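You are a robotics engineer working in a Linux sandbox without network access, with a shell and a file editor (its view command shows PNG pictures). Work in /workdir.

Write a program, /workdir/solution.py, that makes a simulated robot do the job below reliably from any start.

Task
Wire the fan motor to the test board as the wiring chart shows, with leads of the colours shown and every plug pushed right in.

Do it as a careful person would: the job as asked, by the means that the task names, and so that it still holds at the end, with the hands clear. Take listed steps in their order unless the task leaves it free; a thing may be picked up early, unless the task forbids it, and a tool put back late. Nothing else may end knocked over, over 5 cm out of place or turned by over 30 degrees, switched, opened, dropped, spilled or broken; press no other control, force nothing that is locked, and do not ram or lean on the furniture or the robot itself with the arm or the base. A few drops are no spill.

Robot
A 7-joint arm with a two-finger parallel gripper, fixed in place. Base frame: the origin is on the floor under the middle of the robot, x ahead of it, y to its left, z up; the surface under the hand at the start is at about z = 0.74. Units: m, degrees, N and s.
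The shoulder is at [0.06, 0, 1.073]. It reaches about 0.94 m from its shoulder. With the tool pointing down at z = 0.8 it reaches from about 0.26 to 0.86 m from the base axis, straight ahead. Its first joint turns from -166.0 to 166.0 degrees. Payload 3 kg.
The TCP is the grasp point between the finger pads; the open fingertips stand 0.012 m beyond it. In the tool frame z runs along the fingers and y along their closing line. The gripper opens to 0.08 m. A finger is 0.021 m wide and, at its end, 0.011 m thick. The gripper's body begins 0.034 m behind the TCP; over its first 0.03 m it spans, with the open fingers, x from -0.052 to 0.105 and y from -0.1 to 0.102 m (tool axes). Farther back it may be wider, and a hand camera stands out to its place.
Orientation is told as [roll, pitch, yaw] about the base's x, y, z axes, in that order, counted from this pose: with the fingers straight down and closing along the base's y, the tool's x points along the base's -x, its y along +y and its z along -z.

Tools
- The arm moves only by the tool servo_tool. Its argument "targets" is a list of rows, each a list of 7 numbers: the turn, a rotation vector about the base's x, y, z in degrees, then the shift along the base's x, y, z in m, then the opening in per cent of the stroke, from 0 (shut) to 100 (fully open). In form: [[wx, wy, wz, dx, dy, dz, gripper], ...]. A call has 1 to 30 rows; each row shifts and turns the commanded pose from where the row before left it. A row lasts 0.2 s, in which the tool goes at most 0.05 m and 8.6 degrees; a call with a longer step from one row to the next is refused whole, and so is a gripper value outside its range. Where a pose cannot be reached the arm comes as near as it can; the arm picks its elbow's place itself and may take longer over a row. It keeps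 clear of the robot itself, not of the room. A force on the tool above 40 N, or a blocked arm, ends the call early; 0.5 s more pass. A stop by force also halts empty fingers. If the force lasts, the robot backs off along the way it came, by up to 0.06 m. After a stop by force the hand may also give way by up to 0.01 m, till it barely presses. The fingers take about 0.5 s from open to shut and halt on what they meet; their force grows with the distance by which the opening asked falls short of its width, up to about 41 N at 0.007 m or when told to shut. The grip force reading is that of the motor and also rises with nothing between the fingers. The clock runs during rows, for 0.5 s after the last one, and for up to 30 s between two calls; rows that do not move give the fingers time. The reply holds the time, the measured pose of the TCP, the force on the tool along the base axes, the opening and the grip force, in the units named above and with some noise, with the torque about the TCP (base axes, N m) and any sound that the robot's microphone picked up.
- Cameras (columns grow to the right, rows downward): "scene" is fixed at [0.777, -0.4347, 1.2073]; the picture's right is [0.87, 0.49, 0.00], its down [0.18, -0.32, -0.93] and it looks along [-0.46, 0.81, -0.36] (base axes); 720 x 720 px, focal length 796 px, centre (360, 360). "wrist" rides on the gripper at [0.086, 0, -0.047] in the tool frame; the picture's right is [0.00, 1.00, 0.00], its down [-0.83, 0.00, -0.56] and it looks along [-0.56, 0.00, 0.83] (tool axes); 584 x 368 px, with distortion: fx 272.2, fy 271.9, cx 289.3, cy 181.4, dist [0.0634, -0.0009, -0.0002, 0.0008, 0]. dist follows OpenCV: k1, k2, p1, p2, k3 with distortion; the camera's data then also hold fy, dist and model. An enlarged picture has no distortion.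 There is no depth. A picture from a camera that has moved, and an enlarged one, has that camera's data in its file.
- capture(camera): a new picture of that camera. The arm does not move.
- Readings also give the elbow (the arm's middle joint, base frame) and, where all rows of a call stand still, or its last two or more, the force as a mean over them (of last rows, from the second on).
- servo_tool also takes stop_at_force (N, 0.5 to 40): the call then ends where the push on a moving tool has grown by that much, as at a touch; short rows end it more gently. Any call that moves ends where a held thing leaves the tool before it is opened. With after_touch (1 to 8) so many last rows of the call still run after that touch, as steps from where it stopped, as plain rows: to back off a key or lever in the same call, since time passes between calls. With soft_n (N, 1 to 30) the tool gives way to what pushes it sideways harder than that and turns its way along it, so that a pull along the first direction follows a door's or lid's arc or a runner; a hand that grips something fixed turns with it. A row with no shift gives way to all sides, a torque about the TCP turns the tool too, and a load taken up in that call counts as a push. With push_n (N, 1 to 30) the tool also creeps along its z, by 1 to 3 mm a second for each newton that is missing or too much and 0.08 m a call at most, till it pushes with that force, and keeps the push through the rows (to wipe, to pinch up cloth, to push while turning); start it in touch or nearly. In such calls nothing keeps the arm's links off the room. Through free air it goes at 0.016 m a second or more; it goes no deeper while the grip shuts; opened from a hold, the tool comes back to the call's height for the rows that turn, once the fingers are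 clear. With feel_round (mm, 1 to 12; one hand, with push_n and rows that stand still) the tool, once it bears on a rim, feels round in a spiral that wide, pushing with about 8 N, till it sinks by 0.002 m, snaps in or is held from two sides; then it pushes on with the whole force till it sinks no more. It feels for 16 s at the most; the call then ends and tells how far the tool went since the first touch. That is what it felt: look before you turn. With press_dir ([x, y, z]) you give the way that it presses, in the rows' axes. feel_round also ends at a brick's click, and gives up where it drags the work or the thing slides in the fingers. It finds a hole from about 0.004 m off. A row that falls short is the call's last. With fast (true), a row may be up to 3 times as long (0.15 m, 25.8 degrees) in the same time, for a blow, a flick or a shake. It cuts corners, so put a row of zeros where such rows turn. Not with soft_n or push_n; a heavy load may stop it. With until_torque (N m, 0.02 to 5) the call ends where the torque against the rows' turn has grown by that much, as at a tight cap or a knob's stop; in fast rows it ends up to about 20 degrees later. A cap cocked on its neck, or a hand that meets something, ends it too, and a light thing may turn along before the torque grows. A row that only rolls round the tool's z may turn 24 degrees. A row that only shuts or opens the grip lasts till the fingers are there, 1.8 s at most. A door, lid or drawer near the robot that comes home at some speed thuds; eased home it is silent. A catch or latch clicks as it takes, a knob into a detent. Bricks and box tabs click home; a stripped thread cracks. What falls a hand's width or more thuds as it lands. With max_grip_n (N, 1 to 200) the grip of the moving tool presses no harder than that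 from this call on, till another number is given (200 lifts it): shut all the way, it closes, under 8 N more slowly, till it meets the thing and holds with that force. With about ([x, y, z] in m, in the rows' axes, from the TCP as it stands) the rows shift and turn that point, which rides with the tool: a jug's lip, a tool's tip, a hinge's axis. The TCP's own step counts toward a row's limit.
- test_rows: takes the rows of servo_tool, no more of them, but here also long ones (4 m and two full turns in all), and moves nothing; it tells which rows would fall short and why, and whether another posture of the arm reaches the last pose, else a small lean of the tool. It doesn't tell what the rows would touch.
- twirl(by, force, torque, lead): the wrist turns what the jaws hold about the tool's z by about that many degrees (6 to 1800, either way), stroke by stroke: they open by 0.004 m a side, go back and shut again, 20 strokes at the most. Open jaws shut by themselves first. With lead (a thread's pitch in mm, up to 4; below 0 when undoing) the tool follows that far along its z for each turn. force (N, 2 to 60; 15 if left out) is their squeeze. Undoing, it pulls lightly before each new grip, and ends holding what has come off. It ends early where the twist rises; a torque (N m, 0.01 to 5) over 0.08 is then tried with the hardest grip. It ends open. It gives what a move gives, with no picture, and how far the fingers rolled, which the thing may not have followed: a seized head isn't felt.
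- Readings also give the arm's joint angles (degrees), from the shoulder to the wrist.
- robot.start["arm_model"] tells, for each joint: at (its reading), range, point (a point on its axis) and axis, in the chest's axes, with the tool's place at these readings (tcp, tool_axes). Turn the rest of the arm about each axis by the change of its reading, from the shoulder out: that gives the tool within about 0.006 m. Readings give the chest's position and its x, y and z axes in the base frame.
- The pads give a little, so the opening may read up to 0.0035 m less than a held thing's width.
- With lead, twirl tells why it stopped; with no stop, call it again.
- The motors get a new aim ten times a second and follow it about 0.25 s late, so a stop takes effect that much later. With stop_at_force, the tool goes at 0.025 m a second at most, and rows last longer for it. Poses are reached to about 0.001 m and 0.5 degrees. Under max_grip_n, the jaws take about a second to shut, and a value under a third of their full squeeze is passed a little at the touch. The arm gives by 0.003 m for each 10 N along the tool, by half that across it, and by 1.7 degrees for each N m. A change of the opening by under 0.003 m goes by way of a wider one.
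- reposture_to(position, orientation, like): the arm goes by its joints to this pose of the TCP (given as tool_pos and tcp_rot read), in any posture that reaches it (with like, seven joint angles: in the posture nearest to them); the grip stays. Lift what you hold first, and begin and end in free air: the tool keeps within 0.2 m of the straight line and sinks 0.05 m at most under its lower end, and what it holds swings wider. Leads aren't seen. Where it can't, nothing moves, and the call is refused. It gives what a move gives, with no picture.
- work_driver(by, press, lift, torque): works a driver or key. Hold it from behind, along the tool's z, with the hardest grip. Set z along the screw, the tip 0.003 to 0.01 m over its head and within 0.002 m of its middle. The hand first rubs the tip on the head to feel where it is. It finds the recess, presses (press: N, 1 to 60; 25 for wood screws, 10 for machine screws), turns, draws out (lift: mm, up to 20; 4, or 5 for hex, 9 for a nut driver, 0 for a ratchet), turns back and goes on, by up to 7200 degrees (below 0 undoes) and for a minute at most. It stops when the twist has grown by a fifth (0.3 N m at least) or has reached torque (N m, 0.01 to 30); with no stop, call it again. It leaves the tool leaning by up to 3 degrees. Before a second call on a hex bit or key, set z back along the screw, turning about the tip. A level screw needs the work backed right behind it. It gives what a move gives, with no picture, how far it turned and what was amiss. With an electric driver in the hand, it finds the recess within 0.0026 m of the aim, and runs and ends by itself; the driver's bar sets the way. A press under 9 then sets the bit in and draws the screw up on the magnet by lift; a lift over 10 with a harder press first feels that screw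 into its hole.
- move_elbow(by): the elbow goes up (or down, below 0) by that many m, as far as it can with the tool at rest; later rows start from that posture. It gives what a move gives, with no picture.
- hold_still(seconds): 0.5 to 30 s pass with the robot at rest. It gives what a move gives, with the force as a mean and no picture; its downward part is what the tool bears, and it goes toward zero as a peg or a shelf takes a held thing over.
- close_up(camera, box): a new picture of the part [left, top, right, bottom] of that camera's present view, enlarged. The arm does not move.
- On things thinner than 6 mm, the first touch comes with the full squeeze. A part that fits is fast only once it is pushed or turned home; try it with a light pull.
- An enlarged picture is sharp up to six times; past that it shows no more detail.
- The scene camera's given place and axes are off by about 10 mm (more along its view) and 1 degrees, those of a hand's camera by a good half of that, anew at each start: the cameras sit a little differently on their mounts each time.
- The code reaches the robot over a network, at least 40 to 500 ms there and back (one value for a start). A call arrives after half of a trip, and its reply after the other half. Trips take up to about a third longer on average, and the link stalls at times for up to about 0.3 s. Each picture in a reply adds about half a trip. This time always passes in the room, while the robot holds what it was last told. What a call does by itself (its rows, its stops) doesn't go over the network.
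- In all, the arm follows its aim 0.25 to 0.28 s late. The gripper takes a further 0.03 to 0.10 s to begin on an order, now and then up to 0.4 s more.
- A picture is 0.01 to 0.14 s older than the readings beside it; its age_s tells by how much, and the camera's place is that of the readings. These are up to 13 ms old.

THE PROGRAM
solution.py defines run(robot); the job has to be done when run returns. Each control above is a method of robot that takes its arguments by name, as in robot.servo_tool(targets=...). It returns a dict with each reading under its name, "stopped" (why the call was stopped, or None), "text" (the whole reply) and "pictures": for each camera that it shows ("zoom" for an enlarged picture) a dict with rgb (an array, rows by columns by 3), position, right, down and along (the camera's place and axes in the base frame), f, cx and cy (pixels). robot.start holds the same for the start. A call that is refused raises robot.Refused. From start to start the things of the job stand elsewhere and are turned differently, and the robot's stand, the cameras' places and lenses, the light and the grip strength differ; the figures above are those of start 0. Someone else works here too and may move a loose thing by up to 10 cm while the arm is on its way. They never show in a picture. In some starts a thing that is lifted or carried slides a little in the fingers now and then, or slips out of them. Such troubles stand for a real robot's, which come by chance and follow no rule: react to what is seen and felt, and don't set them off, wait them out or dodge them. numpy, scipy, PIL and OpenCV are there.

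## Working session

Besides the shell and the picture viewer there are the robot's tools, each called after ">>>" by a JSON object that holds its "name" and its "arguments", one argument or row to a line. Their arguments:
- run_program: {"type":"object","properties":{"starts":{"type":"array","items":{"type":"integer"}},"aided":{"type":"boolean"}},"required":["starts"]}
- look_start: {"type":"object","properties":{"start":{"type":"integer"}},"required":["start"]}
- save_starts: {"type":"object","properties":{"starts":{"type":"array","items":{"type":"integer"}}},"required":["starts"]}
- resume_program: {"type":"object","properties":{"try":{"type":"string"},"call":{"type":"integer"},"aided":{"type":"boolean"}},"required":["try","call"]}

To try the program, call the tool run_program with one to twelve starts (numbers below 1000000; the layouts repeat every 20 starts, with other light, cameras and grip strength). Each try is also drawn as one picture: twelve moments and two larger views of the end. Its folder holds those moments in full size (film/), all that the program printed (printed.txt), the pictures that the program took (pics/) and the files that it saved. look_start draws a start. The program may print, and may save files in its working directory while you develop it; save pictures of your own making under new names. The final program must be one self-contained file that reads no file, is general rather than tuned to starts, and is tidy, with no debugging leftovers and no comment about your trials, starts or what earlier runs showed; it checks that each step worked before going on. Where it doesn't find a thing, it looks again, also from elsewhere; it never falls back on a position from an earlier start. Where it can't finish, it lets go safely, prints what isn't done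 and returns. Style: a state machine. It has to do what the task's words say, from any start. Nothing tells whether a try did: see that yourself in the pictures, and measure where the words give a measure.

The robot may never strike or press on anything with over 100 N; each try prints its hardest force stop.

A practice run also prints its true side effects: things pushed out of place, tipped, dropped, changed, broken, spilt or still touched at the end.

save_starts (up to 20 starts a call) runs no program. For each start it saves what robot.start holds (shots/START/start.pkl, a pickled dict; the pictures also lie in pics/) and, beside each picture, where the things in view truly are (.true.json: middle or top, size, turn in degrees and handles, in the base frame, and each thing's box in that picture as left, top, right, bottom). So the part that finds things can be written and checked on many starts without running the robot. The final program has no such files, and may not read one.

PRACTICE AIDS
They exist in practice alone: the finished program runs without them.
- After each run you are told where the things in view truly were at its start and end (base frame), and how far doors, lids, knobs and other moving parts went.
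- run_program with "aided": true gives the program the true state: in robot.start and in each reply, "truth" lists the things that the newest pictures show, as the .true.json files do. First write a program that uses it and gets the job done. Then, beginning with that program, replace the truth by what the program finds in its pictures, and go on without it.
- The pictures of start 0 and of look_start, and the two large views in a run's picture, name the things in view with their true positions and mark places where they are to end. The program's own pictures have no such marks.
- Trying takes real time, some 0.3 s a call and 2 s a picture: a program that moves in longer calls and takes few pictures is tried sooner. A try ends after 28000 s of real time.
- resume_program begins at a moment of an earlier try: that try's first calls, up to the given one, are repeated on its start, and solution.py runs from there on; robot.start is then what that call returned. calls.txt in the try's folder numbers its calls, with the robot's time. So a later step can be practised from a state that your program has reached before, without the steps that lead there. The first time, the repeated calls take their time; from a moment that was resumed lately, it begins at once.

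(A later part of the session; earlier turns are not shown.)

```bash
cd /workdir; cat src/50_grips.py src/60_order.py src/25_chart.py dev/hook.py; cat src/*.py dev/hook.py > solution.py; python3 -c "import ast;ast.parse(open('solution.py').read())"
```

```text
# ---------------------------------------------------------------- room for the hand

def standing_points(first, second):
    """Points on things that stand up from the bench, by stereo between two views side by side."""
    cell, middle = 0.001, (first.position + second.position) / 2
    base = (second.position - first.position) * (1, 1, 0)
    across, down = unit(base) * cell, np.cross(UP, unit(base)) * cell
    corner = middle * (1, 1, 0) + (0.08, 0, 0) - 300 * across - 200 * down
    flats = []
    for view in (first, second):
        picture = np.dstack([np.log(view.rgb + 8.0) * 46, view.paint[..., 3] - view.paint[..., :2].max(2)])
        flats.append(cv2.warpPerspective(picture, view.homography(corner, across, down), (600, 400),
                                         flags=cv2.INTER_LINEAR | cv2.WARP_INVERSE_MAP))
    left, right = [np.clip(128 + 3 * (flat - cv2.GaussianBlur(flat, (0, 0), 6))[..., :3], 0, 255).astype(np.uint8)
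                   for flat in flats]
    matcher = cv2.StereoSGBM_create(-6, 48, 5, 600, 2400, 1, 31, 15, 150, 1, cv2.STEREO_SGBM_MODE_HH)
    shift = matcher.compute(left, right) / 16 * cell
    edges = np.abs(cv2.Sobel(cv2.GaussianBlur(flats[0][..., 1], (0, 0), 1.0), -1, 1, 0)) > 8
    counts = cv2.erode(np.minimum(flats[0][..., 3], flats[1][..., 3]), np.ones((7, 7))) > 0.7
    rows, cols = np.nonzero(edges & counts & (shift > 0))
    ground = corner + cols[:, None] * across + rows[:, None] * down
    share = shift[rows, cols] / (shift[rows, cols] + np.linalg.norm(base))
    points = ground + (first.position - ground) * share[:, None]
    beside = (points[:, 1] > 0.035) | (points[:, 1] < -0.56)
    return points[beside & (points[:, 2] > 0.018) & (points[:, 0] < 0.03)]


class Relief:
    """How high the solid things stand over each spot of the bench."""

    CELL = 0.002
    CORNER = np.array([-0.5, -0.85])

    def __init__(self, sockets, standing, seated, loose):
        self.heights = np.zeros((350, 600), np.float32)
        self.add(standing + 0.004 * UP, 0.006)
        ends = sockets[max(sockets)][0][1] - 0.028, sockets[1][0][1] + 0.025
        for front, top in ((-0.003, BOARD_HEIGHT + 0.003), (0.032, 0.25)):
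            (row, first), (_, last) = self.cells(np.array([[front, y] for y in ends]))
            self.heights[row:, first:last] = top
        for plug in seated:
            self.add(plug.at(np.arange(-BODY_LENGTH, 0, 0.002)) + 0.007 * UP, 0.008)
            self.add(plug.at(np.arange(-TAIL_LENGTH, 0, 0.002)) + 0.003 * UP, 0.004)
        for plug in loose:
            self.add(plug.at(np.arange(-BODY_LENGTH, -0.003, 0.002)) + 0.001 * UP, 0.004)
            self.add(plug.at(np.arange(-TAIL_LENGTH + 0.004, PIN_LENGTH - 0.002, 0.002)), 0.0)

    def cells(self, points):
        cells = np.round((points[..., :2] - self.CORNER) / self.CELL).astype(int)
        return np.clip(cells, 0, np.array(self.heights.shape) - 1)

    def add(self, points, radius):
        layer = np.zeros_like(self.heights)
        np.maximum.at(layer, tuple(self.cells(points).T), points[:, 2])
        disc = cv2.getStructuringElement(cv2.MORPH_ELLIPSE, (2 * round(radius / self.CELL) + 1,) * 2)
        self.heights = np.maximum(self.heights, cv2.dilate(layer, disc))

    def clearance(self, pose, gap):
        points = pose[0] + hand_points(round(gap, 3)) @ pose[1].T
        return (points[:, 2] - self.heights[tuple(self.cells(points).T)]).min()


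@functools.cache
def hand_points(gap):
    """Points on the underside of the hand, in the tool's axes."""
    def plate(xs, ys, z):
        return [(x, y, z) for x in np.linspace(*xs, int(np.ptp(xs) / 0.004) + 2)
                for y in np.linspace(*ys, int(np.ptp(ys) / 0.004) + 2)]

    points = plate((-0.021, 0.021), (-0.095, 0.095), -0.034) + plate((-0.029, 0.029), (-0.101, 0.101), -0.05)
    points += plate((-0.052, -0.029), (-0.022, 0.022), -0.047) + plate((0.03, 0.105), (-0.024, 0.024), -0.046)
    for side, z in itertools.product((1, -1), np.linspace(FINGER_TIP, -0.034, 7)):
        outer = gap / 2 + FINGER_THICK + 0.35 * (FINGER_TIP - z)
        points += plate((-FINGER_HALF, FINGER_HALF), (side * gap / 2, side * outer), z)
    return np.array(points)


Hold = collections.namedtuple("Hold", "purpose cost point direction radius")
Grip = collections.namedtuple("Grip", "cost hold pose gap entry")


def holds(plug, views):
    """Where to take a lead: by the plug to plug it in or to turn it round, or by the cable to draw it clear."""
    yield Hold("plug in", 0.0, plug.at(-GRIP_BACK), plug.axis, PLUG_RADIUS)
    yield Hold("plug in", 0.7, plug.at(-GRIP_BACK - 0.005), plug.axis, PLUG_RADIUS)
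    if plug.axis[0] < 0:
        yield Hold("turn round", 2.5, plug.middle, -plug.axis, PLUG_RADIUS)
    *_, (paths, costs) = follow_cable(views, plug, 16 * CABLE_STEP)
    path = paths[costs.argmin()]
    for k in range(3, 16, 2):
        direction = unit((path[k - 1] - path[k + 1]) * (1, 1, 0))
        yield Hold("draw clear", 3.0 + 0.06 * k, path[k], direction * np.sign(direction[0]), CABLE_RADIUS)


def pose_over(point, axes, tip_height):
    """The pose whose fingers pass the point and end at this height."""
    height = tip_height - FINGER_TIP * axes[2, 2] + FINGER_HALF * abs(axes[2, 0])
    return point + axes[:, 2] * (height - point[2]) / axes[2, 2], axes


def stiffness(cables):
    """How hard it is to bend cables aside at these points: hardest right behind a seated plug."""
    return (cables[:, 2] > 0.026) / (0.012 + (-TAIL_LENGTH - cables[:, 0]).clip(0))


def way_in(over, cables, relief):
    """The best pose at the height of this one for the shut fingers to come down between the cables."""
    position, axes = over
    level = np.column_stack([np.cross(axes[:, 1], UP), axes[:, 1]])
    tips = position + FINGER_TIP * axes[:, 2]
    cables = cables[cables[:, 2] > tips[2]]
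    spots = ((cables - tips) @ level)[:, None]
    steps = np.array(list(itertools.product(np.arange(-0.036, 0.037, 0.003), repeat=2)))
    room = (np.abs(spots - steps) - (FINGER_HALF, FINGER_THICK)).max(2).min(0, initial=1.0)
    crossed = (np.abs(spots - steps / 2) < np.abs(steps) / 2 + (FINGER_HALF, 0.0)).all(2)
    costs = 25 * np.linalg.norm(steps * (1.0, 1.3), axis=1) + 4 * ramp(-room, -0.005, 0.001) ** 2
    costs += 3 * (crossed * np.abs(spots[..., 1]) * stiffness(cables)[:, None]).max(0, initial=0.0)
    for k in np.argsort(costs)[:60]:
        way = [moved(over, share * level @ steps[k]) for share in (1.0, 0.5)]
        if all(relief.clearance(pose, 0.0) > 0.0 for pose in way):
            return way[0], costs[k]
    return over, np.inf


def plan_grip(hold, relief, cables):
    """The best way for the fingers to get to a hold, or None."""
    point, best = hold.point, None
    off_line = np.cross(cables - point, hold.direction)
    cables = cables[np.linalg.norm(off_line * (0.6, 0.6, 1.0), axis=1) > 0.0045]
    rise = np.degrees(np.arcsin(hold.direction[2]))
    for turn, lean in itertools.product((0, 8, -8, 16, -16, 24, -24), (6, 11, 16)):
        yaw = wrap(bearing(hold.direction) + turn)
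        axes = attitude(yaw, -lean - rise)
        cost = hold.cost + (turn / 18) ** 2 + ((lean - 6) / 12) ** 2 + (yaw / 75) ** 4 + (rise / 25) ** 2
        if abs(yaw) > 110 or (best and cost > best.cost):
            continue
        ahead, aside, above = ((cables - point) @ np.column_stack([heading(yaw), heading(yaw + 90), UP])).T
        between = np.abs(ahead + above.clip(0) * np.tan(np.radians(lean))) < FINGER_HALF + 0.003
        over = pose_over(point, axes, point[2] + hold.radius + 0.003)
        entry, detour = way_in(over, cables, relief)
        for margin in (0.006, 0.004, 0.0025):
            gap = 2 * (hold.radius + margin) + 0.024 * abs(np.sin(np.radians(turn)))
            pressed = (gap / 2 + FINGER_THICK + 0.002 + 0.25 * above.clip(0) - np.abs(aside)).clip(0) * between
            low = ((pressed > 0) & (above < 0.003)).sum() > 3
            if low and hold.radius == CABLE_RADIUS:
                continue
            pinched = between & (np.abs(aside) < gap / 2) & (above > 0.009 - 2 * hold.radius) & (above < 0.011)
            total = (cost + detour + 150 * (0.006 - margin) + low * (lean / 10) ** 2
                     + 2.5 * ramp(pinched.sum(), 3, 25) + (pressed * stiffness(cables)).max(initial=0.0))
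            lowest = 0.0042 if low else hold.radius / 6
            pose = pose_over(point, axes, max(point[2] + hold.radius - 0.011, lowest))
            if total < (best.cost if best else np.inf) and relief.clearance(pose, gap + 0.002) >= 0.0:
                best = Grip(total, hold, pose, gap, entry)
    return best


def free_place(pose, clutter, relief):
    """Where on the bench, near a pose of the hand, a plug can best be laid down."""
    def crowding(position):
        apart = (clutter - position)[:, :2] @ pose[1][:2, :2] / (0.035, 0.022)
        crowd = np.log1p(np.exp(-(apart ** 2).sum(1)).sum())
        return crowd + 15 * np.linalg.norm((position - pose[0])[:2]) + 10 * (relief.clearance((position, pose[1]), 0.03) < 0)

    rows = np.clip(pose[0][1] + np.arange(-0.09, 0.091, 0.015), -0.52, -0.01)
    return min((np.array([x, y, pose[0][2]]) for x in (-0.11, -0.135, -0.16) for y in rows), key=crowding), pose[1]


def landing(views, wire, sockets):
    """The socket for a hanging lead's held plug, and how its other plug should lie: on a clear spot near its own."""
    cell, corner = 0.002, np.array([-0.30, -0.62, 0.004])
    crowds = []
    for view in views:
        grid = view.homography(corner, heading(0) * cell, heading(90) * cell)
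        flat = cv2.warpPerspective(view.paint, grid, (146, 360), flags=cv2.INTER_LINEAR | cv2.WARP_INVERSE_MAP)
        leads = flat[..., :3].max(2)
        crowd = leads + 4 * cv2.morphologyEx(leads, cv2.MORPH_OPEN, np.ones((5, 5))) + 0.5 * (1 - flat[..., 3])
        crowds.append(cv2.GaussianBlur(crowd, (0, 0), 0.026 / cell, sigmaY=0.017 / cell))
    y, x = np.mgrid[:360, :146] * cell + corner[1::-1, None, None]
    common = 9 * np.min(crowds, 0) + 0.3 * ((x + 0.14) / 0.06) ** 2
    common[(x < -0.22) | (x > -0.085) | (y < -0.54) | (y > 0.015)] = np.inf
    choices = []
    for first, second in (wire.ends, wire.ends[::-1]):
        here, there = sockets[first][0][1], sockets[second][0][1]
        costs = common + 1.2 * np.exp(-((y - here) / 0.035) ** 2) + 0.5 * ((y - here) * (there - here) < 0)
        costs += ((y - there) / 0.22) ** 2 + 3 * ramp(np.hypot(x + TAIL_LENGTH, y - here), 0.17, 0.30)
        best = np.unravel_index(costs.argmin(), costs.shape)
        axis = unit(np.array([1.0, 3 * (y[best] - here), 0.0]))
        nose = np.array([x[best], y[best], PLUG_RADIUS]) + axis * BODY_LENGTH / 2
        choices.append((costs[best], first, Plug(wire.colour, nose, axis)))
    landing.dbg = min(choices)[0]
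    return min(choices)[1:]


# ---------------------------------------------------------------- the order of work

def hanging_cable(first, second):
    """Roughly where a cable runs, seen from above, between plugs in two sockets."""
    t = np.linspace(0, 1, 60)[:, None]
    reach = 0.5 * CABLE_LENGTH * (1 - (np.linalg.norm(first - second) / CABLE_LENGTH) ** 2) ** 0.8
    return first + (second - first) * t * t * (3 - 2 * t) - heading(0) * (TAIL_LENGTH + 4 * reach * t * (1 - t))


def likely_leads(plugs):
    """The loose plugs in groups that seem to belong to one lead each: alike in colour, and side by side."""
    def doubt(pair):
        apart = pair[0].nose - pair[1].nose
        return np.linalg.norm(apart) + 2 * abs(apart @ (pair[0].axis + pair[1].axis))

    leads, left = [], list(plugs)
    for a, b in sorted(itertools.combinations(plugs, 2), key=doubt):
        if a.colour == b.colour and a in left and b in left:
            leads.append((a, b))
            left = [plug for plug in left if plug not in (a, b)]
    return leads + [(plug,) for plug in left]


def rank_moves(leads, wires, sockets):
    """Each way to go on, as (cost, plug, wire). The cost is for the loose plugs that finished cables will cover."""
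    @functools.cache
    def covers(wire, lead):
        path = hanging_cable(*[sockets[n][0] for n in wire.ends])
        harms = []
        for plug in lead:
            apart = np.linalg.norm((path - plug.middle)[:, :2], axis=1).min()
            harms.append(np.exp(-(apart / 0.02) ** 2) * (1 + ramp(-plug.middle[0], 0.08, 0.13))
                         + np.exp(-(apart / 0.03) ** 2) * 1.5 * ramp(plug.middle[0], -0.08, -0.055))
        crossings = sum(np.linalg.norm((path - plug.at(-0.1))[:, :2], axis=1).min() < 0.03 for plug in lead)
        return (np.mean(harms) + min(harms) + 0.15 * crossings) * (1.5 if lead[0].colour == "black" else 1.0)

    def moves(leads, wires):
        for lead, wire in itertools.product(leads, wires):
            if lead[0].colour == wire.colour:
                others = leads - {lead}
                yield least(others, wires - {wire}) + sum(covers(wire, other) for other in others), lead, wire

    @functools.cache
    def least(leads, wires):
        return min((move[0] for move in moves(leads, wires)), default=0.0)

    return [(cost + 0.3 * abs(plug.middle[1] - sockets[wire.ends[0]][0][1]), plug, wire)
            for cost, lead, wire in moves(frozenset(leads), frozenset(wires)) for plug in lead]


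# ---------------------------------------------------------------- the chart

Wire = collections.namedtuple("Wire", "colour ends")


def chart_inks(view):
    """The space behind the board seen square on, a millimetre to the cell: its red, yellow and black ink."""
    up = Rotation.from_euler("y", CHART_LEAN, degrees=True).apply(UP)
    grid = view.homography(np.array([0.23, 0.12, 0.48]), 0.001 * heading(-90), -0.001 * up)
    flat = cv2.warpPerspective(view.rgb, grid, (680, 360), flags=cv2.INTER_CUBIC | cv2.WARP_INVERSE_MAP) + 1.0
    flat = cv2.GaussianBlur(flat, (0, 0), 0.7)
    paper = cv2.GaussianBlur(cv2.morphologyEx(flat, cv2.MORPH_CLOSE, np.ones((17, 17))), (0, 0), 2)
    r, g, b = np.moveaxis(1 - flat / paper, 2, 0)
    return np.stack([g - r, 1.6 * (b - g), r - (b - r).clip(0)])


def chart_dots(black):
    """The row of dots, one to a socket, from which the chart's lines hang."""
    down, across = np.mgrid[-9:10, -9:10]
    horseshoe = (np.abs(np.hypot(down, across) - 7.5) < 0.7) & (down < 4)
    spots = cv2.GaussianBlur(black, (0, 0), 1.8) - cv2.dilate(black, horseshoe.astype(np.uint8))
    peaks = np.argwhere((spots > 0.15) & (spots == ndimage.maximum_filter(spots, 11)))
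    peaks = peaks[np.argsort(peaks[:, 1])]
    for (top, left), slope in itertools.product(peaks, (0.0, -0.02, 0.02)):
        row = peaks[(np.abs(peaks[:, 0] - top - slope * (peaks[:, 1] - left)) < 3.5) & (peaks[:, 1] >= left)]
        row = row[:sum(BOX_SOCKETS)]
        if len(row) == sum(BOX_SOCKETS):
            gaps = np.delete(np.diff(row[:, 1]), BOX_SOCKETS[0] - 1)
            if np.ptp(gaps) < 0.25 * gaps.mean():
                return row
    return None


def bracket_score(ink, left, right):
    """How well some bracket, down from two columns and across between them, lies in the ink."""
    upright = ndimage.maximum_filter(ink, (1, 5))[:, [left, right]]
    scores = []
    for depth, level in enumerate(ndimage.maximum_filter(ink, (3, 1))[16:-12], 16):
        if level[left:right].mean() > 0.5:
            drawn = (*upright[8:depth].mean(0), *upright[depth - 7:depth].mean(0), level[left:right].mean(),
                     level[left:left + 10].mean(), level[right - 10:right].mean())
            beyond = (*upright[depth + 6:depth + 12].mean(0), level[left - 12:left - 6].mean(),
                      level[right + 6:right + 12].mean())
            scores.append(min(drawn) - 0.5 * max(beyond))
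    return max(scores, default=0.0)


def read_wires(view):
    """The wires that the chart draws as coloured brackets between its dots, or None if it is not made out."""
    inks = chart_inks(view)
    dots = chart_dots(inks[2])
    if dots is None:
        return None
    slope, top = np.polyfit(dots[:, 1], dots[:, 0], 1)
    depths, columns = np.mgrid[:150, :inks.shape[2]]
    brackets = []
    for colour, ink in zip(COLOURS, inks):
        ink = ramp(ndimage.map_coordinates(ink, [top + slope * columns + depths, columns], order=1), 0.1, 0.25)
        for (first, left), (second, right) in itertools.combinations(enumerate(dots[:, 1], 1), 2):
            brackets.append((bracket_score(ink, left, right), Wire(colour, (first, second))))
    wires = []
    for score, wire in sorted(brackets, reverse=True):
        if score > 0.5 and not any(set(wire.ends) & set(other.ends) for other in wires):
            wires.append(wire)
    return sorted(wires) if 2 * len(wires) == len(dots) else None




# ---- development only
def _hook():
    import pickle, time, builtins
    np.set_printoptions(precision=4, suppress=True, linewidth=200)
    log = open('log.txt', 'w'); t0 = time.time(); ctx = {'n': 0}
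    def say(*a):
        builtins.print(*a, file=log, flush=True)
    globals()['print'] = lambda *a: (say('!!', *a), builtins.print(*a) if str(a[0]).startswith('Not') else None)
    move = Arm.move
    def logged(self, *poses, **k):
        ok = move(self, *poses, **k); r = self.reply
        if not ok and not r['stopped']: say('!! # SHORT', r['text'][:300].replace('\n', ' '))
        if ctx.get('loud') or not ok:
            e = Rotation.from_matrix(self.pose[1] @ TOOL_DOWN).as_euler('xyz', degrees=True)
            say('   t%.0f' % r['time'], 'p', (self.pose[0] * 1000).round(1), 'aim-p', ((self.aim[0] - self.pose[0]) * 1000).round(1), e.round(1), 'F', self.force.round(1), 'op', r['opening'], r['grasp_force'], r.get('heard', ''), (r['stopped'] or '')[:70])
        return ok
    Arm.move = logged
    look = Eye.look
    def seen(self, *a):
        v = look(self, *a); ctx['views'].append(dict(v.__dict__)); return v
    Eye.look = seen
    def wrap_state(name):
        f = getattr(Job, name)
        def g(self):
            ctx['views'] = []; ctx['loud'] = name not in ('survey', 'find_board', 'find_neighbours', 'read_chart'); ctx['n'] += 1
            say('== %d %s t=%.0f real=%.0f' % (ctx['n'], name, self.arm.reply['time'], time.time() - t0))
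            try:
                return f(self)
            finally:
                P = lambda p: None if p is None else (p.colour, p.nose, p.axis, p.score)
                if name == 'survey':
                    say('   ', ' '.join('%s%.2f(%d,%d,%d;%d)' % (p.colour[0], p.score, *(p.middle * 1000), bearing(p.axis)) for p in self.loose))
                    say('!! #', ' '.join('B%d(%d,%d,%d;%d)%s' % (k, *(p.middle * 1000), bearing(p.axis), '' if p in self.loose else '?') for k, p in self.free_ends.items())) if self.free_ends else None
                if name == 'withdraw':
                    out = []
                    for k, p in sorted(self.seated.items()):
                        f2 = fit_plug([v.without([q for q in self.seated.values() if q is not p]) for v in self.views], p)
                        out.append('%d%s%.1f(%.1f)' % (k, p.colour[0], f2.score, (f2.nose - p.nose)[0] * 1000))
                    say('!! END', len(self.seated), ' '.join(out))
                if name == 'choose' and self.grip and self.grip.pose:
                    gr = self.grip
                    say('   ', self.plug.colour, (self.plug.middle * 1000).round(), 'yaw %.0f' % bearing(self.plug.axis), '->', self.wire.ends, 'cost %.2f gap %.3f' % (gr.cost, gr.gap), Rotation.from_matrix(gr.pose[1] @ TOOL_DOWN).as_euler('xyz', degrees=True).round(), (gr.pose[0] * 1000).round(1), 'entry', ((gr.entry[0] - gr.pose[0]) * 1000).round(), gr.hold.purpose, gr.hold.cost)
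                if ctx['views'] and name != 'find_board':
                    pickle.dump(dict(origin=self.arm.frame.origin, axes=self.arm.frame.axes, sockets=self.sockets, views=ctx['views'], standing=self.standing, loose=[P(p) for p in self.loose], seated={k: P(p) for k, p in self.seated.items()}, leads=[], free_ends={k: P(p) for k, p in self.free_ends.items()}, laid=P(self.laid), held=P(self.held), plug=P(self.plug), socket=self.socket, mount=self.eye.mount, wires=[(w.colour, *w.ends) for w in self.wires]), open('s%03d_%s.pkl' % (ctx['n'], name), 'wb'))
        setattr(Job, name, g)
    Job.MOST_SETBACKS = 12
    for name in STATES:
        if hasattr(Job, name): wrap_state(name)
STATES = 'find_board read_chart find_neighbours survey choose approach reach take draw_clear lift lay carry insert push_home release put_down withdraw inspect press'.split()
_hook()
```

>>> {"name": "run_program", "arguments": {
  "starts": [120,121,122,123]
}}

```text
start 120: the program ran to its end; ended at 1708 s after 880 calls; force stops 0; side effects: none; picture: runs/013_start120/film.png
truly, at the start (base frame, m): red test lead middle [0.235, 0.388, 0.743]; red plug middle [0.251, 0.514, 0.746], turned -23.0 degrees; red plug middle [0.294, 0.512, 0.746], turned -20.0 degrees; yellow test lead middle [0.254, 0.372, 0.743]; yellow plug middle [0.333, 0.48, 0.746], turned -45.0 degrees; yellow plug middle [0.359, 0.451, 0.746], turned -44.0 degrees; red test lead middle [0.329, 0.288, 0.742]; red plug middle [0.381, 0.41, 0.746], turned -32.0 degrees; red plug middle [0.415, 0.389, 0.746], turned -32.0 degrees; black test lead middle [0.336, 0.199, 0.742]; black plug middle [0.399, 0.316, 0.746], turned -37.0 degrees; black plug middle [0.431, 0.292, 0.746], turned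 -37.0 degrees; red test lead middle [0.447, 0.137, 0.744]; red plug middle [0.489, 0.261, 0.746], turned -32.0 degrees; red plug middle [0.527, 0.246, 0.746], turned -32.0 degrees; yellow test lead middle [0.431, 0.093, 0.743]
truly, at the end (base frame, m): red test lead middle [0.272, 0.429, 0.755]; red plug middle [0.341, 0.529, 0.785], turned -45.0 degrees; yellow test lead middle [0.529, 0.182, 0.763]; yellow plug middle [0.684, 0.185, 0.785], turned 135.0 degrees; yellow plug middle [0.524, 0.346, 0.785], turned -45.0 degrees; red test lead middle [0.343, 0.353, 0.756]; red plug middle [0.393, 0.477, 0.785], turned -45.0 degrees; red plug middle [0.472, 0.398, 0.785], turned -45.0 degrees; black test lead middle [0.465, 0.232, 0.758]; black plug middle [0.606, 0.264, 0.785], turned -45.0 degrees; red test lead middle [0.282, 0.427, 0.759]; red plug middle [0.315, 0.555, 0.785], turned -45.0 degrees; red plug middle [0.419, 0.451, 0.785], turned 138.0 degrees; yellow test lead middle [0.529, 0.176, 0.757]; yellow plug middle [0.659, 0.212, 0.785], turned 135.0 degrees; yellow plug middle [0.55, 0.32, 0.785], turned -45.0 degrees

start 121: the program ran to its end; ended at 1155 s after 607 calls; force stops 0; side effects: none; picture: runs/013_start121/film.png
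truly, at the start (base frame, m): red test lead middle [0.151, 0.527, 0.742]; red plug middle [0.271, 0.586, 0.746], turned -73.0 degrees; red plug middle [0.282, 0.547, 0.746], turned -73.0 degrees; yellow test lead middle [0.274, 0.484, 0.742]; yellow plug middle [0.343, 0.597, 0.746], turned -40.0 degrees; yellow plug middle [0.374, 0.571, 0.746], turned -40.0 degrees; red test lead middle [0.342, 0.392, 0.742]; red plug middle [0.421, 0.502, 0.746], turned -44.0 degrees; red plug middle [0.446, 0.469, 0.746], turned -52.0 degrees; black test lead middle [0.376, 0.337, 0.742]; black plug middle [0.468, 0.434, 0.746], turned -54.0 degrees; black plug middle [0.491, 0.401, 0.746], turned -57.0 degrees; red test lead middle [0.434, 0.27, 0.742]; red plug middle [0.521, 0.37, 0.746], turned -50.0 degrees; red plug middle [0.547, 0.34, 0.746], turned -50.0 degrees; yellow test lead middle [0.453, 0.201, 0.742]
truly, at the end (base frame, m): red test lead middle [0.321, 0.52, 0.756]; red plug middle [0.377, 0.635, 0.785], turned -45.0 degrees; red plug middle [0.403, 0.609, 0.785], turned -45.0 degrees; yellow test lead middle [0.562, 0.296, 0.761]; yellow plug middle [0.72, 0.291, 0.785], turned -45.0 degrees; yellow plug middle [0.56, 0.452, 0.785], turned 135.0 degrees; red test lead middle [0.315, 0.525, 0.765]; red plug middle [0.35, 0.661, 0.785], turned 134.0 degrees; black test lead middle [0.498, 0.34, 0.758]; red test lead middle [0.379, 0.462, 0.766]; yellow test lead middle [0.576, 0.289, 0.769]; yellow plug middle [0.694, 0.318, 0.785], turned -45.0 degrees; yellow plug middle [0.586, 0.426, 0.785], turned -45.0 degrees; red test lead middle [0.502, 0.362, 0.762]; red plug middle [0.668, 0.344, 0.785], turned 135.0 degrees; front guard middle [0.7, 0.035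, 0.768], turned -45.0 degrees

start 122: the program ran to its end; ended at 1272 s after 599 calls; force stops 0; side effects: none; picture: runs/013_start122/film.png
truly, at the start (base frame, m): red test lead middle [0.109, 0.603, 0.742]; red plug middle [0.196, 0.706, 0.746], turned -55.0 degrees; red plug middle [0.218, 0.673, 0.746], turned -55.0 degrees; yellow test lead middle [0.169, 0.517, 0.742]; yellow plug middle [0.232, 0.633, 0.746], turned -37.0 degrees; yellow plug middle [0.264, 0.609, 0.746], turned -37.0 degrees; red test lead middle [0.247, 0.456, 0.742]; red plug middle [0.329, 0.561, 0.746], turned -47.0 degrees; red plug middle [0.356, 0.531, 0.746], turned -47.0 degrees; black test lead middle [0.322, 0.364, 0.742]; black plug middle [0.372, 0.486, 0.746], turned -31.0 degrees; black plug middle [0.407, 0.466, 0.746], turned -35.0 degrees; red test lead middle [0.317, 0.308, 0.743]; red plug middle [0.406, 0.41, 0.746], turned -43.0 degrees; red plug middle [0.424, 0.379, 0.746], turned -46.0 degrees; yellow test lead middle [0.344, 0.198, 0.742]
truly, at the end (base frame, m): red test lead middle [0.221, 0.55, 0.757]; red plug middle [0.244, 0.697, 0.785], turned -45.0 degrees; red plug middle [0.349, 0.592, 0.785], turned -45.0 degrees; yellow test lead middle [0.453, 0.326, 0.76]; yellow plug middle [0.454, 0.487, 0.785], turned -45.0 degrees; yellow plug middle [0.614, 0.327, 0.785], turned -46.0 degrees; red test lead middle [0.393, 0.4, 0.762]; red plug middle [0.562, 0.379, 0.785], turned -45.0 degrees; red plug middle [0.375, 0.566, 0.785], turned 134.0 degrees; black test lead middle [0.407, 0.364, 0.757]; black plug middle [0.427, 0.513, 0.785], turned -45.0 degrees; black plug middle [0.536, 0.405, 0.785], turned -45.0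 degrees; red test lead middle [0.272, 0.494, 0.755]; red plug middle [0.323, 0.618, 0.785], turned -45.0 degrees; red plug middle [0.401, 0.54, 0.785], turned -45.0 degrees; yellow test lead middle [0.449, 0.337, 0.761]

start 123: the program ran to its end; ended at 1304 s after 646 calls; force stops 1, the hardest at 60 N; side effects: none; picture: runs/013_start123/film.png
truly, at the start (base frame, m): red test lead middle [0.226, 0.396, 0.742]; red plug middle [0.287, 0.513, 0.746], turned -36.0 degrees; red plug middle [0.319, 0.49, 0.746], turned -36.0 degrees; yellow test lead middle [0.232, 0.316, 0.742]; yellow plug middle [0.313, 0.422, 0.746], turned -45.0 degrees; yellow plug middle [0.34, 0.393, 0.746], turned -46.0 degrees; red test lead middle [0.315, 0.3, 0.742]; red plug middle [0.4, 0.403, 0.746], turned -48.0 degrees; red plug middle [0.427, 0.373, 0.746], turned -48.0 degrees; black test lead middle [0.364, 0.249, 0.742]; black plug middle [0.452, 0.348, 0.746], turned -50.0 degrees; black plug middle [0.478, 0.317, 0.746], turned -50.0 degrees; red test lead middle [0.412, 0.211, 0.742]; red plug middle [0.515, 0.294, 0.746], turned -60.0 degrees; red plug middle [0.535, 0.26, 0.746], turned -60.0 degrees; yellow test lead middle [0.461, 0.044, 0.744]
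truly, at the end (base frame, m): red test lead middle [0.259, 0.439, 0.76]; yellow test lead middle [0.523, 0.191, 0.762]; yellow plug middle [0.684, 0.185, 0.785], turned 135.0 degrees; yellow plug middle [0.524, 0.346, 0.785], turned -45.0 degrees; red test lead middle [0.356, 0.341, 0.768]; black test lead middle [0.463, 0.238, 0.757]; red test lead middle [0.286, 0.417, 0.762]; yellow test lead middle [0.529, 0.19, 0.758]; yellow plug middle [0.659, 0.212, 0.785], turned -45.0 degrees; yellow plug middle [0.55, 0.32, 0.785], turned -44.0 degrees; red test lead middle [0.472, 0.247, 0.762]; red plug middle [0.632, 0.238, 0.785], turned -45.0 degrees; front guard middle [0.665, -0.071, 0.768], turned -45.0 degrees; left rim clip middle [0.565, -0.044, 0.748], turned to 110.0 degrees (shut 0.0, open 110.0); back rim clip middle [0.738, 0.002, 0.748], turned to 110.0 degrees (shut 0.0, open 110.0); speed knob middle [0.75, 0.078, 0.749], turned -45.0 degrees
truly, parts that move: left rim clip turns from 0 (shut) to 110 (open) degrees: 110 at the start, 110 to 110 on the way, 110 at the end; back rim clip turns from 0 (shut) to 110 (open) degrees: 110 at the start, 110 to 110 on the way, 110 at the end
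```

```bash
cd /workdir; cat dev/sm.py; python3 dev/sm.py -b runs/013_start12*
```

```text
import sys,re
brief='-b' in sys.argv
for r in [a for a in sys.argv[1:] if a!='-b']:
    L=open(r+'/log.txt').read().split('\n');out='';rows=[]
    for i,l in enumerate(L):
        if l.startswith('== ') and ' choose' in l and i+1<len(L):
            if out:rows.append(out)
            out=l.split()[1]+' '+re.sub(r'\s+',' ',L[i+1]).replace('[ ','[').replace('. ',' ').replace('.]',']').replace(' plug in 0.0','').replace('-0 ','0 ')[:130]
        elif l.startswith('!! depth'):out+=' d%.1f%s%s'%(1000*float(l.split()[2]),'S' if 'snap' in l else '','F' if l.endswith('F') else '')
        elif l.startswith('!! END'):rows.append(out);out=l[3:]
        elif l.startswith('!! #'):out+=' '+l[4:]
        elif l.startswith('!!'):out+=' | '+l[3:70]
    rows.append(out)
    t=[l for l in L if l.startswith('== ')][-1]
    print('#####',r,t,len(rows))
    rows=[o for k,o in enumerate(rows) if not(k and o.split()[1:]==rows[k-1].split()[1:])]
    for o in rows:
        o=o.replace('Setback: ','').replace('the fingers ','').replace('the plug ','').replace('no plug that is still wanted was seen within reach','NOPLUG').replace('did not get down','not down')
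        if not brief or '|' in o or 'F' in o or 'END' in o or 'draw' in o or 'turn r' in o or o.count(' d-')+o.count(' d0')>2:print(o)
##### runs/013_start120 == 201 withdraw t=1703 real=2824 25
43  yellow [-56 -105 6] yaw 1 -> (9, 14) cost 0.00 gap 0.024 [0 -6 1] [-59.2 -105.1 14 ] entry [-1 0 14]  land 9 [ -94. -442.    6.] -24 0.64 d-16.9 d-0.4F d-0.5S  B14(-43,-450,6;-21)
72  red [-102 -220 6] yaw -18 -> (4, 7) cost 0.00 gap 0.024 [0 -6 -18] [-105.6 -219.4 14 ] entry [-1 0 14] d-15.7 d-0.4F d-0.4S
81  red [-88 -537 6] yaw -17 -> (6, 12) cost 0.65 gap 0.024 [0 -6 -17] [-92 -535.5 17.2] entry [-1 0 11]  land 12 [-120. -298.    6.] 24 0.94 d-15.9 d-0.7F d-0.5S  ends [22.  22.  22.  22.   5.7] [34.9 31.6 32.3 35.1  9.5]  B6(-71,-296,6;17)
100  red [-86 -39 6] yaw 55 -> (2, 3) cost 3.78 gap 0.016 [0 -6 55] [-118.8 -86.9 13.4] entry [-1 -1 8] draw clear 3.3
116  red [-92 16 6] yaw 53 -> (2, 3) cost 3.51 gap 0.019 [0 -6 45] [-116.9 -17.7 13.4] entry [-1 -1 11] draw clear 3.18  ends [ 5.4 22.  22. ] [ 9.2 36.  36.1]  B2(-116,-28,6;61)
122  red [-116 -29 6] yaw 61 -> (2, 3) cost 0.62 gap 0.027 [0 -11 53] [-118.5 -32.1 14.8] entry [-2 -2 14] d-18.1 d-1.4F d-1.4S
131  red [-77 -385 8] yaw 12 -> (1, 5) cost 3.82 gap 0.016 [0 -6 -48] [-164.6 -347 13.4] entry [-1 1 12] draw clear 3.66
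137  red [-78 -386 8] yaw 13 -> (1, 5) cost 4.14 gap 0.016 [0 -6 17] [-179.1 -414.8 13.4] entry [11 3 8] draw clear 3.66
143  red [-94 -386 6] yaw 18 -> (1, 5) cost 4.34 gap 0.019 [0 -6 46] [-207.7 -460.7 13.4] entry [0 0 6] draw clear 3.9
149  red [-142 -400 6] yaw 40 -> (1, 5) cost 4.02 gap 0.016 [0 -6 44] [-246.7 -489.6 13.4] entry [0 0 6] draw clear 3.9
155  red [-180 -425 6] yaw 43 -> (1, 5) cost 4.02 gap 0.016 [0 -6 43] [-279.9 -520.5 13.4] entry [-1 -1 11] draw clear 3.9
161  red [-195 -442 6] yaw 42 -> (1, 5) cost 3.90 gap 0.016 [0 -6 10] [-313.5 -507.1 13.4] entry [-1 0 5] draw clear 3.9
167  red [-200 -444 6] yaw 49 -> (1, 5) cost 3.92 gap 0.016 [0 -6 29] [-307.6 -527.9 13.4] entry [-1 0 6] draw clear 3.9
173  red [-216 -473 6] yaw 16 -> (1, 5) cost 1.09 gap 0.020 [0 -6 24] [-219.7 -474.6 17.2] entry [-1 0 11]  SHORT time: 1480.7 tool_pos: [0.4949, 0.0671, 0.8423] tcp_rot: [0.0, -5.8, 69.5] force: [0.0, -0.3, -0.6] mean force: [0.33, -0.76, -0.04] torque: [0.01, 0.01, -0.02] opening: 0.0797 grasp_force: 0.2 joint angles: [120.7, -19.8, -120.0, 149.0, -32.6, 22.0, -40.1] elbow: [0.1968, -0.0889, 1.3565] joints al  land 1 [-110. -154.    6.] -25 0.19  SHORT time: 1528.1 tool_pos: [0.2915, 0.371, 1.1119] tcp_rot: [-0.2, -6.2, 44.7] force: [-0.1, 0.5, -0.5] torque: [0.04, 0.01, 0.01] opening: 0.0106 grasp_force: 39.9 joint angles: [134.2, 98.9, -127.6, 131.3, 75.1, 119.1, -42.2] elbow: [-0.1155, 0.2741, 1.0735] out of reach, approached as far as the arm   SHORT time: 1528.9 tool_pos: [0.2918, 0.3712, 1.112] tcp_rot: [-0.2, -6.2, 44.7] force: [0.7, -0.1, -0.2] torque: [0.0, 0.02, 0.03] opening: 0.0106 grasp_force: 39.9 joint angles: [134.3, 98.8, -127.6, 131.2, 75.0, 119.0, -42.2] elbow: [-0.1157, 0.2757, 1.0728] out of reach, approached as far as the arm c  SHORT time: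 1529.7 tool_pos: [0.2918, 0.3712, 1.112] tcp_rot: [-0.2, -6.2, 44.7] force: [0.3, -0.5, -0.4] torque: [-0.02, 0.03, 0.0] opening: 0.0106 grasp_force: 39.9 joint angles: [134.3, 98.8, -127.6, 131.2, 75.0, 119.0, -42.2] elbow: [-0.1157, 0.2757, 1.0728] out of reach, approached as far as the arm   SHORT time: 1530.5 tool_pos: [0.2918, 0.3712, 1.112] tcp_rot: [-0.2, -6.2, 44.7] force: [0.6, 0.2, 0.2] torque: [0.03, 0.0, 0.03] opening: 0.0106 grasp_force: 40.3 joint angles: [134.3, 98.8, -127.6, 131.2, 75.0, 119.0, -42.2] elbow: [-0.1157, 0.2757, 1.0728] out of reach, approached as far as the arm can | did not get to socket 1.  SHORT time: 1534.7 tool_pos: [0.2918, 0.3712, 1.112] tcp_rot: [-0.2, -6.2, 44.7] force: [-0.2, -0.3, 0.2] torque: [-0.01, -0.03, 0.01] opening: 0.0106 grasp_force: 40.2 joint angles: [134.3, 98.8, -127.6, 131.2, 75.0, 119.0, -42.2] elbow: [-0.1157, 0.2757, 1.0728] out of reach, approached as far as the ar  SHORT time: 1535.5 tool_pos: [0.2918, 0.3712, 1.112] tcp_rot: [-0.2, -6.2, 44.7] force: [0.1, 0.1, -0.9] torque: [-0.01, 0.02, -0.03] opening: 0.0106 grasp_force: 40.2 joint angles: [134.3, 98.8, -127.6, 131.2, 75.0, 119.0, -42.2] elbow: [-0.1157, 0.2757, 1.0728] out of reach, approached as far as the arm  SHORT time: 1536.3 tool_pos: [0.2918, 0.3712, 1.112] tcp_rot: [-0.2, -6.2, 44.7] force: [-0.5, 0.3, 0.4] torque: [-0.01, -0.03, -0.01] opening: 0.0106 grasp_force: 39.7 joint angles: [134.3, 98.8, -127.6, 131.2, 75.0, 119.0, -42.2] elbow: [-0.1157, 0.2757, 1.0728] out of reach, approached as far as the ar  SHORT time: 1538.5 tool_pos: [0.2918, 0.3712, 1.112] tcp_rot: [-0.2, -6.2, 44.7] force: [0.4, -0.2, 0.5] torque: [0.02, -0.03, -0.01] opening: 0.0797 grasp_force: 0.0 joint angles: [134.3, 98.8, -127.6, 131.2, 75.0, 119.0, -42.2] elbow: [-0.1138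, 0.2729, 1.073] out of reach, approached as far as the arm c
182  red [-83 -175 6] yaw -20 -> (1, 5) cost 0.49 gap 0.024 [0 -6 -20] [-86.1 -173.5 14 ] entry [0 3 14]  land 1 [-110. -154.    6.] -25 0.19 d-16.9 d-0.2F d-0.3S  B5(-128,-141,6;3)
END 14 1r0.0(0.0) 2r0.8(-0.6) 3r0.8(-0.7) 4r0.8(-0.8) 5r0.7(-1.1) 6r0.7(-0.9) 7r0.8(-0.5) 8b0.4(-1.9) 9y0.7(-0.9) 10y0.7(-0.6) 11b0.3(-1.0) 12r0.8(-1.1) 13y0.8(-0.5) 14y0.0(0.0)
##### runs/013_start121 == 142 withdraw t=1152 real=1838 16
62  red [-47 -551 6] yaw -1 -> (6, 12) cost 0.17 gap 0.024 [0 -11 -1] [-51.2 -550.8 14.8] entry [-3 0 14]  land 6 [-132. -326.    6.] -23 0.49 d-16.6 d0.1F d0.1S  ends [22.   7.6 22.  22.  22. ] [35.6  8.2 35.3 33.8 33.1]  B12(-133,-330,6;-23)
72  red [-134 -330 6] yaw -24 -> (6, 12) cost 0.01 gap 0.024 [0 -6 -24] [-136.6 -329 14 ] entry [-1 1 14] d-15.9 d-0.6F d-0.6S
100  red [-123 4 6] yaw -29 -> (2, 3) cost 0.02 gap 0.024 [0 -6 -29] [-126.2 5.9 14 ] entry [-1 1 14] | not down between the cables.
133  red [-106 1 6] yaw 39 -> (1, 5) cost 0.35 gap 0.027 [0 -6 47] [-108.2 -1.5 14 ] entry [-1 -1 14] d-16.2 d-1.2F d-1.2S
END 14 1r0.0(0.0) 2r0.8(-0.6) 3r0.8(-0.6) 4r0.7(-0.6) 5r0.7(-0.6) 6r0.7(-0.7) 7r0.7(-0.8) 8b0.3(-2.3) 9y0.7(-0.5) 10y0.8(-0.1) 11b0.3(-2.5) 12r0.8(-0.7) 13y0.7(-0.7) 14y0.0(0.0)
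##### runs/013_start122 == 138 withdraw t=1266 real=1930 15
5  red [-102 -317 6] yaw 2 -> (4, 7) cost 0.00 gap 0.024 [0 -6 2] [-105.4 -317.1 14 ] entry [-1 0 14]  land 4 [-160. -228.    6.] -19 0.27 d-16.3 d-0.1F d-0.3S  ends [18.9  7.3  6.2 22.  22.  22.  22. ] [29.6 18.4  9.5 34.9 35.  35.4 35.3]  B7(-137,-261,8;-26)
15  red [-137 -261 9] yaw -26 -> (4, 7) cost 0.63 gap 0.024 [0 7 -26] [-138.7 -260.3 17.3] entry [1 -1 14] d-21.9 d-11.9F d-10.5 d-5.2S
53  black [-98 -254 6] yaw 35 -> (8, 11) cost 0.05 gap 0.024 [0 -6 35] [-101 -255.4 14 ] entry [-1 -1 14] d-18.4 d-1.7F d-1.7S
91  yellow [-137 -458 6] yaw 6 -> (9, 14) cost 0.56 gap 0.024 [0 -6 6] [-140.7 -457.9 14 ] entry [0 -9 14] d-16.2 d-0.3F d-0.3S
END 14 1r0.8(-0.5) 2r0.0(0.0) 3r0.8(-1.0) 4r0.8(-1.0) 5r0.7(-0.6) 6r0.7(-0.3) 7r0.6(-1.0) 8b0.0(0.0) 9y0.7(-0.1) 10y0.7(-0.2) 11b0.3(-1.1) 12r0.6(-0.7) 13y0.0(0.0) 14y0.5(-0.4)
##### runs/013_start123 == 151 withdraw t=1298 real=2074 17
62  red [-61 -168 6] yaw -3 -> (4, 7) cost 0.00 gap 0.024 [0 -6 -3] [-64.3 -167.6 14 ] entry [-1 0 14]  land 7 [-140. -110.    6.] 19 0.0 d-17.1 d-5.2F d-0.8S  ends [22.  22.   5.2 22.  22. ] [36.4 35.   8.2 36.1 34.6]  B4(-110,-90,6;73)
100  yellow [-153 -408 6] yaw 15 -> (10, 13) cost 0.09 gap 0.024 [0 -6 15] [-156.6 -409 14 ] entry [-1 0 14] | the lead caught on something.
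117  yellow [-63 -319 6] yaw 51 -> (10, 13) cost 3.88 gap 0.016 [0 -6 51] [-128.7 -401.7 13.4] entry [-1 -1 11] draw clear 3.66  B10(-96,-355,6;65)
END 14 1r0.0(0.0) 2r0.8(-0.0) 3r0.8(-0.1) 4r0.8(-0.1) 5r0.7(-0.1) 6r0.7(-0.3) 7r0.7(-2.7) 8b0.5(-1.6) 9y0.7(-0.7) 10y0.7(-0.6) 11b0.4(-0.6) 12r0.8(-1.1) 13y0.7(-0.9) 14y0.0(0.0)
```

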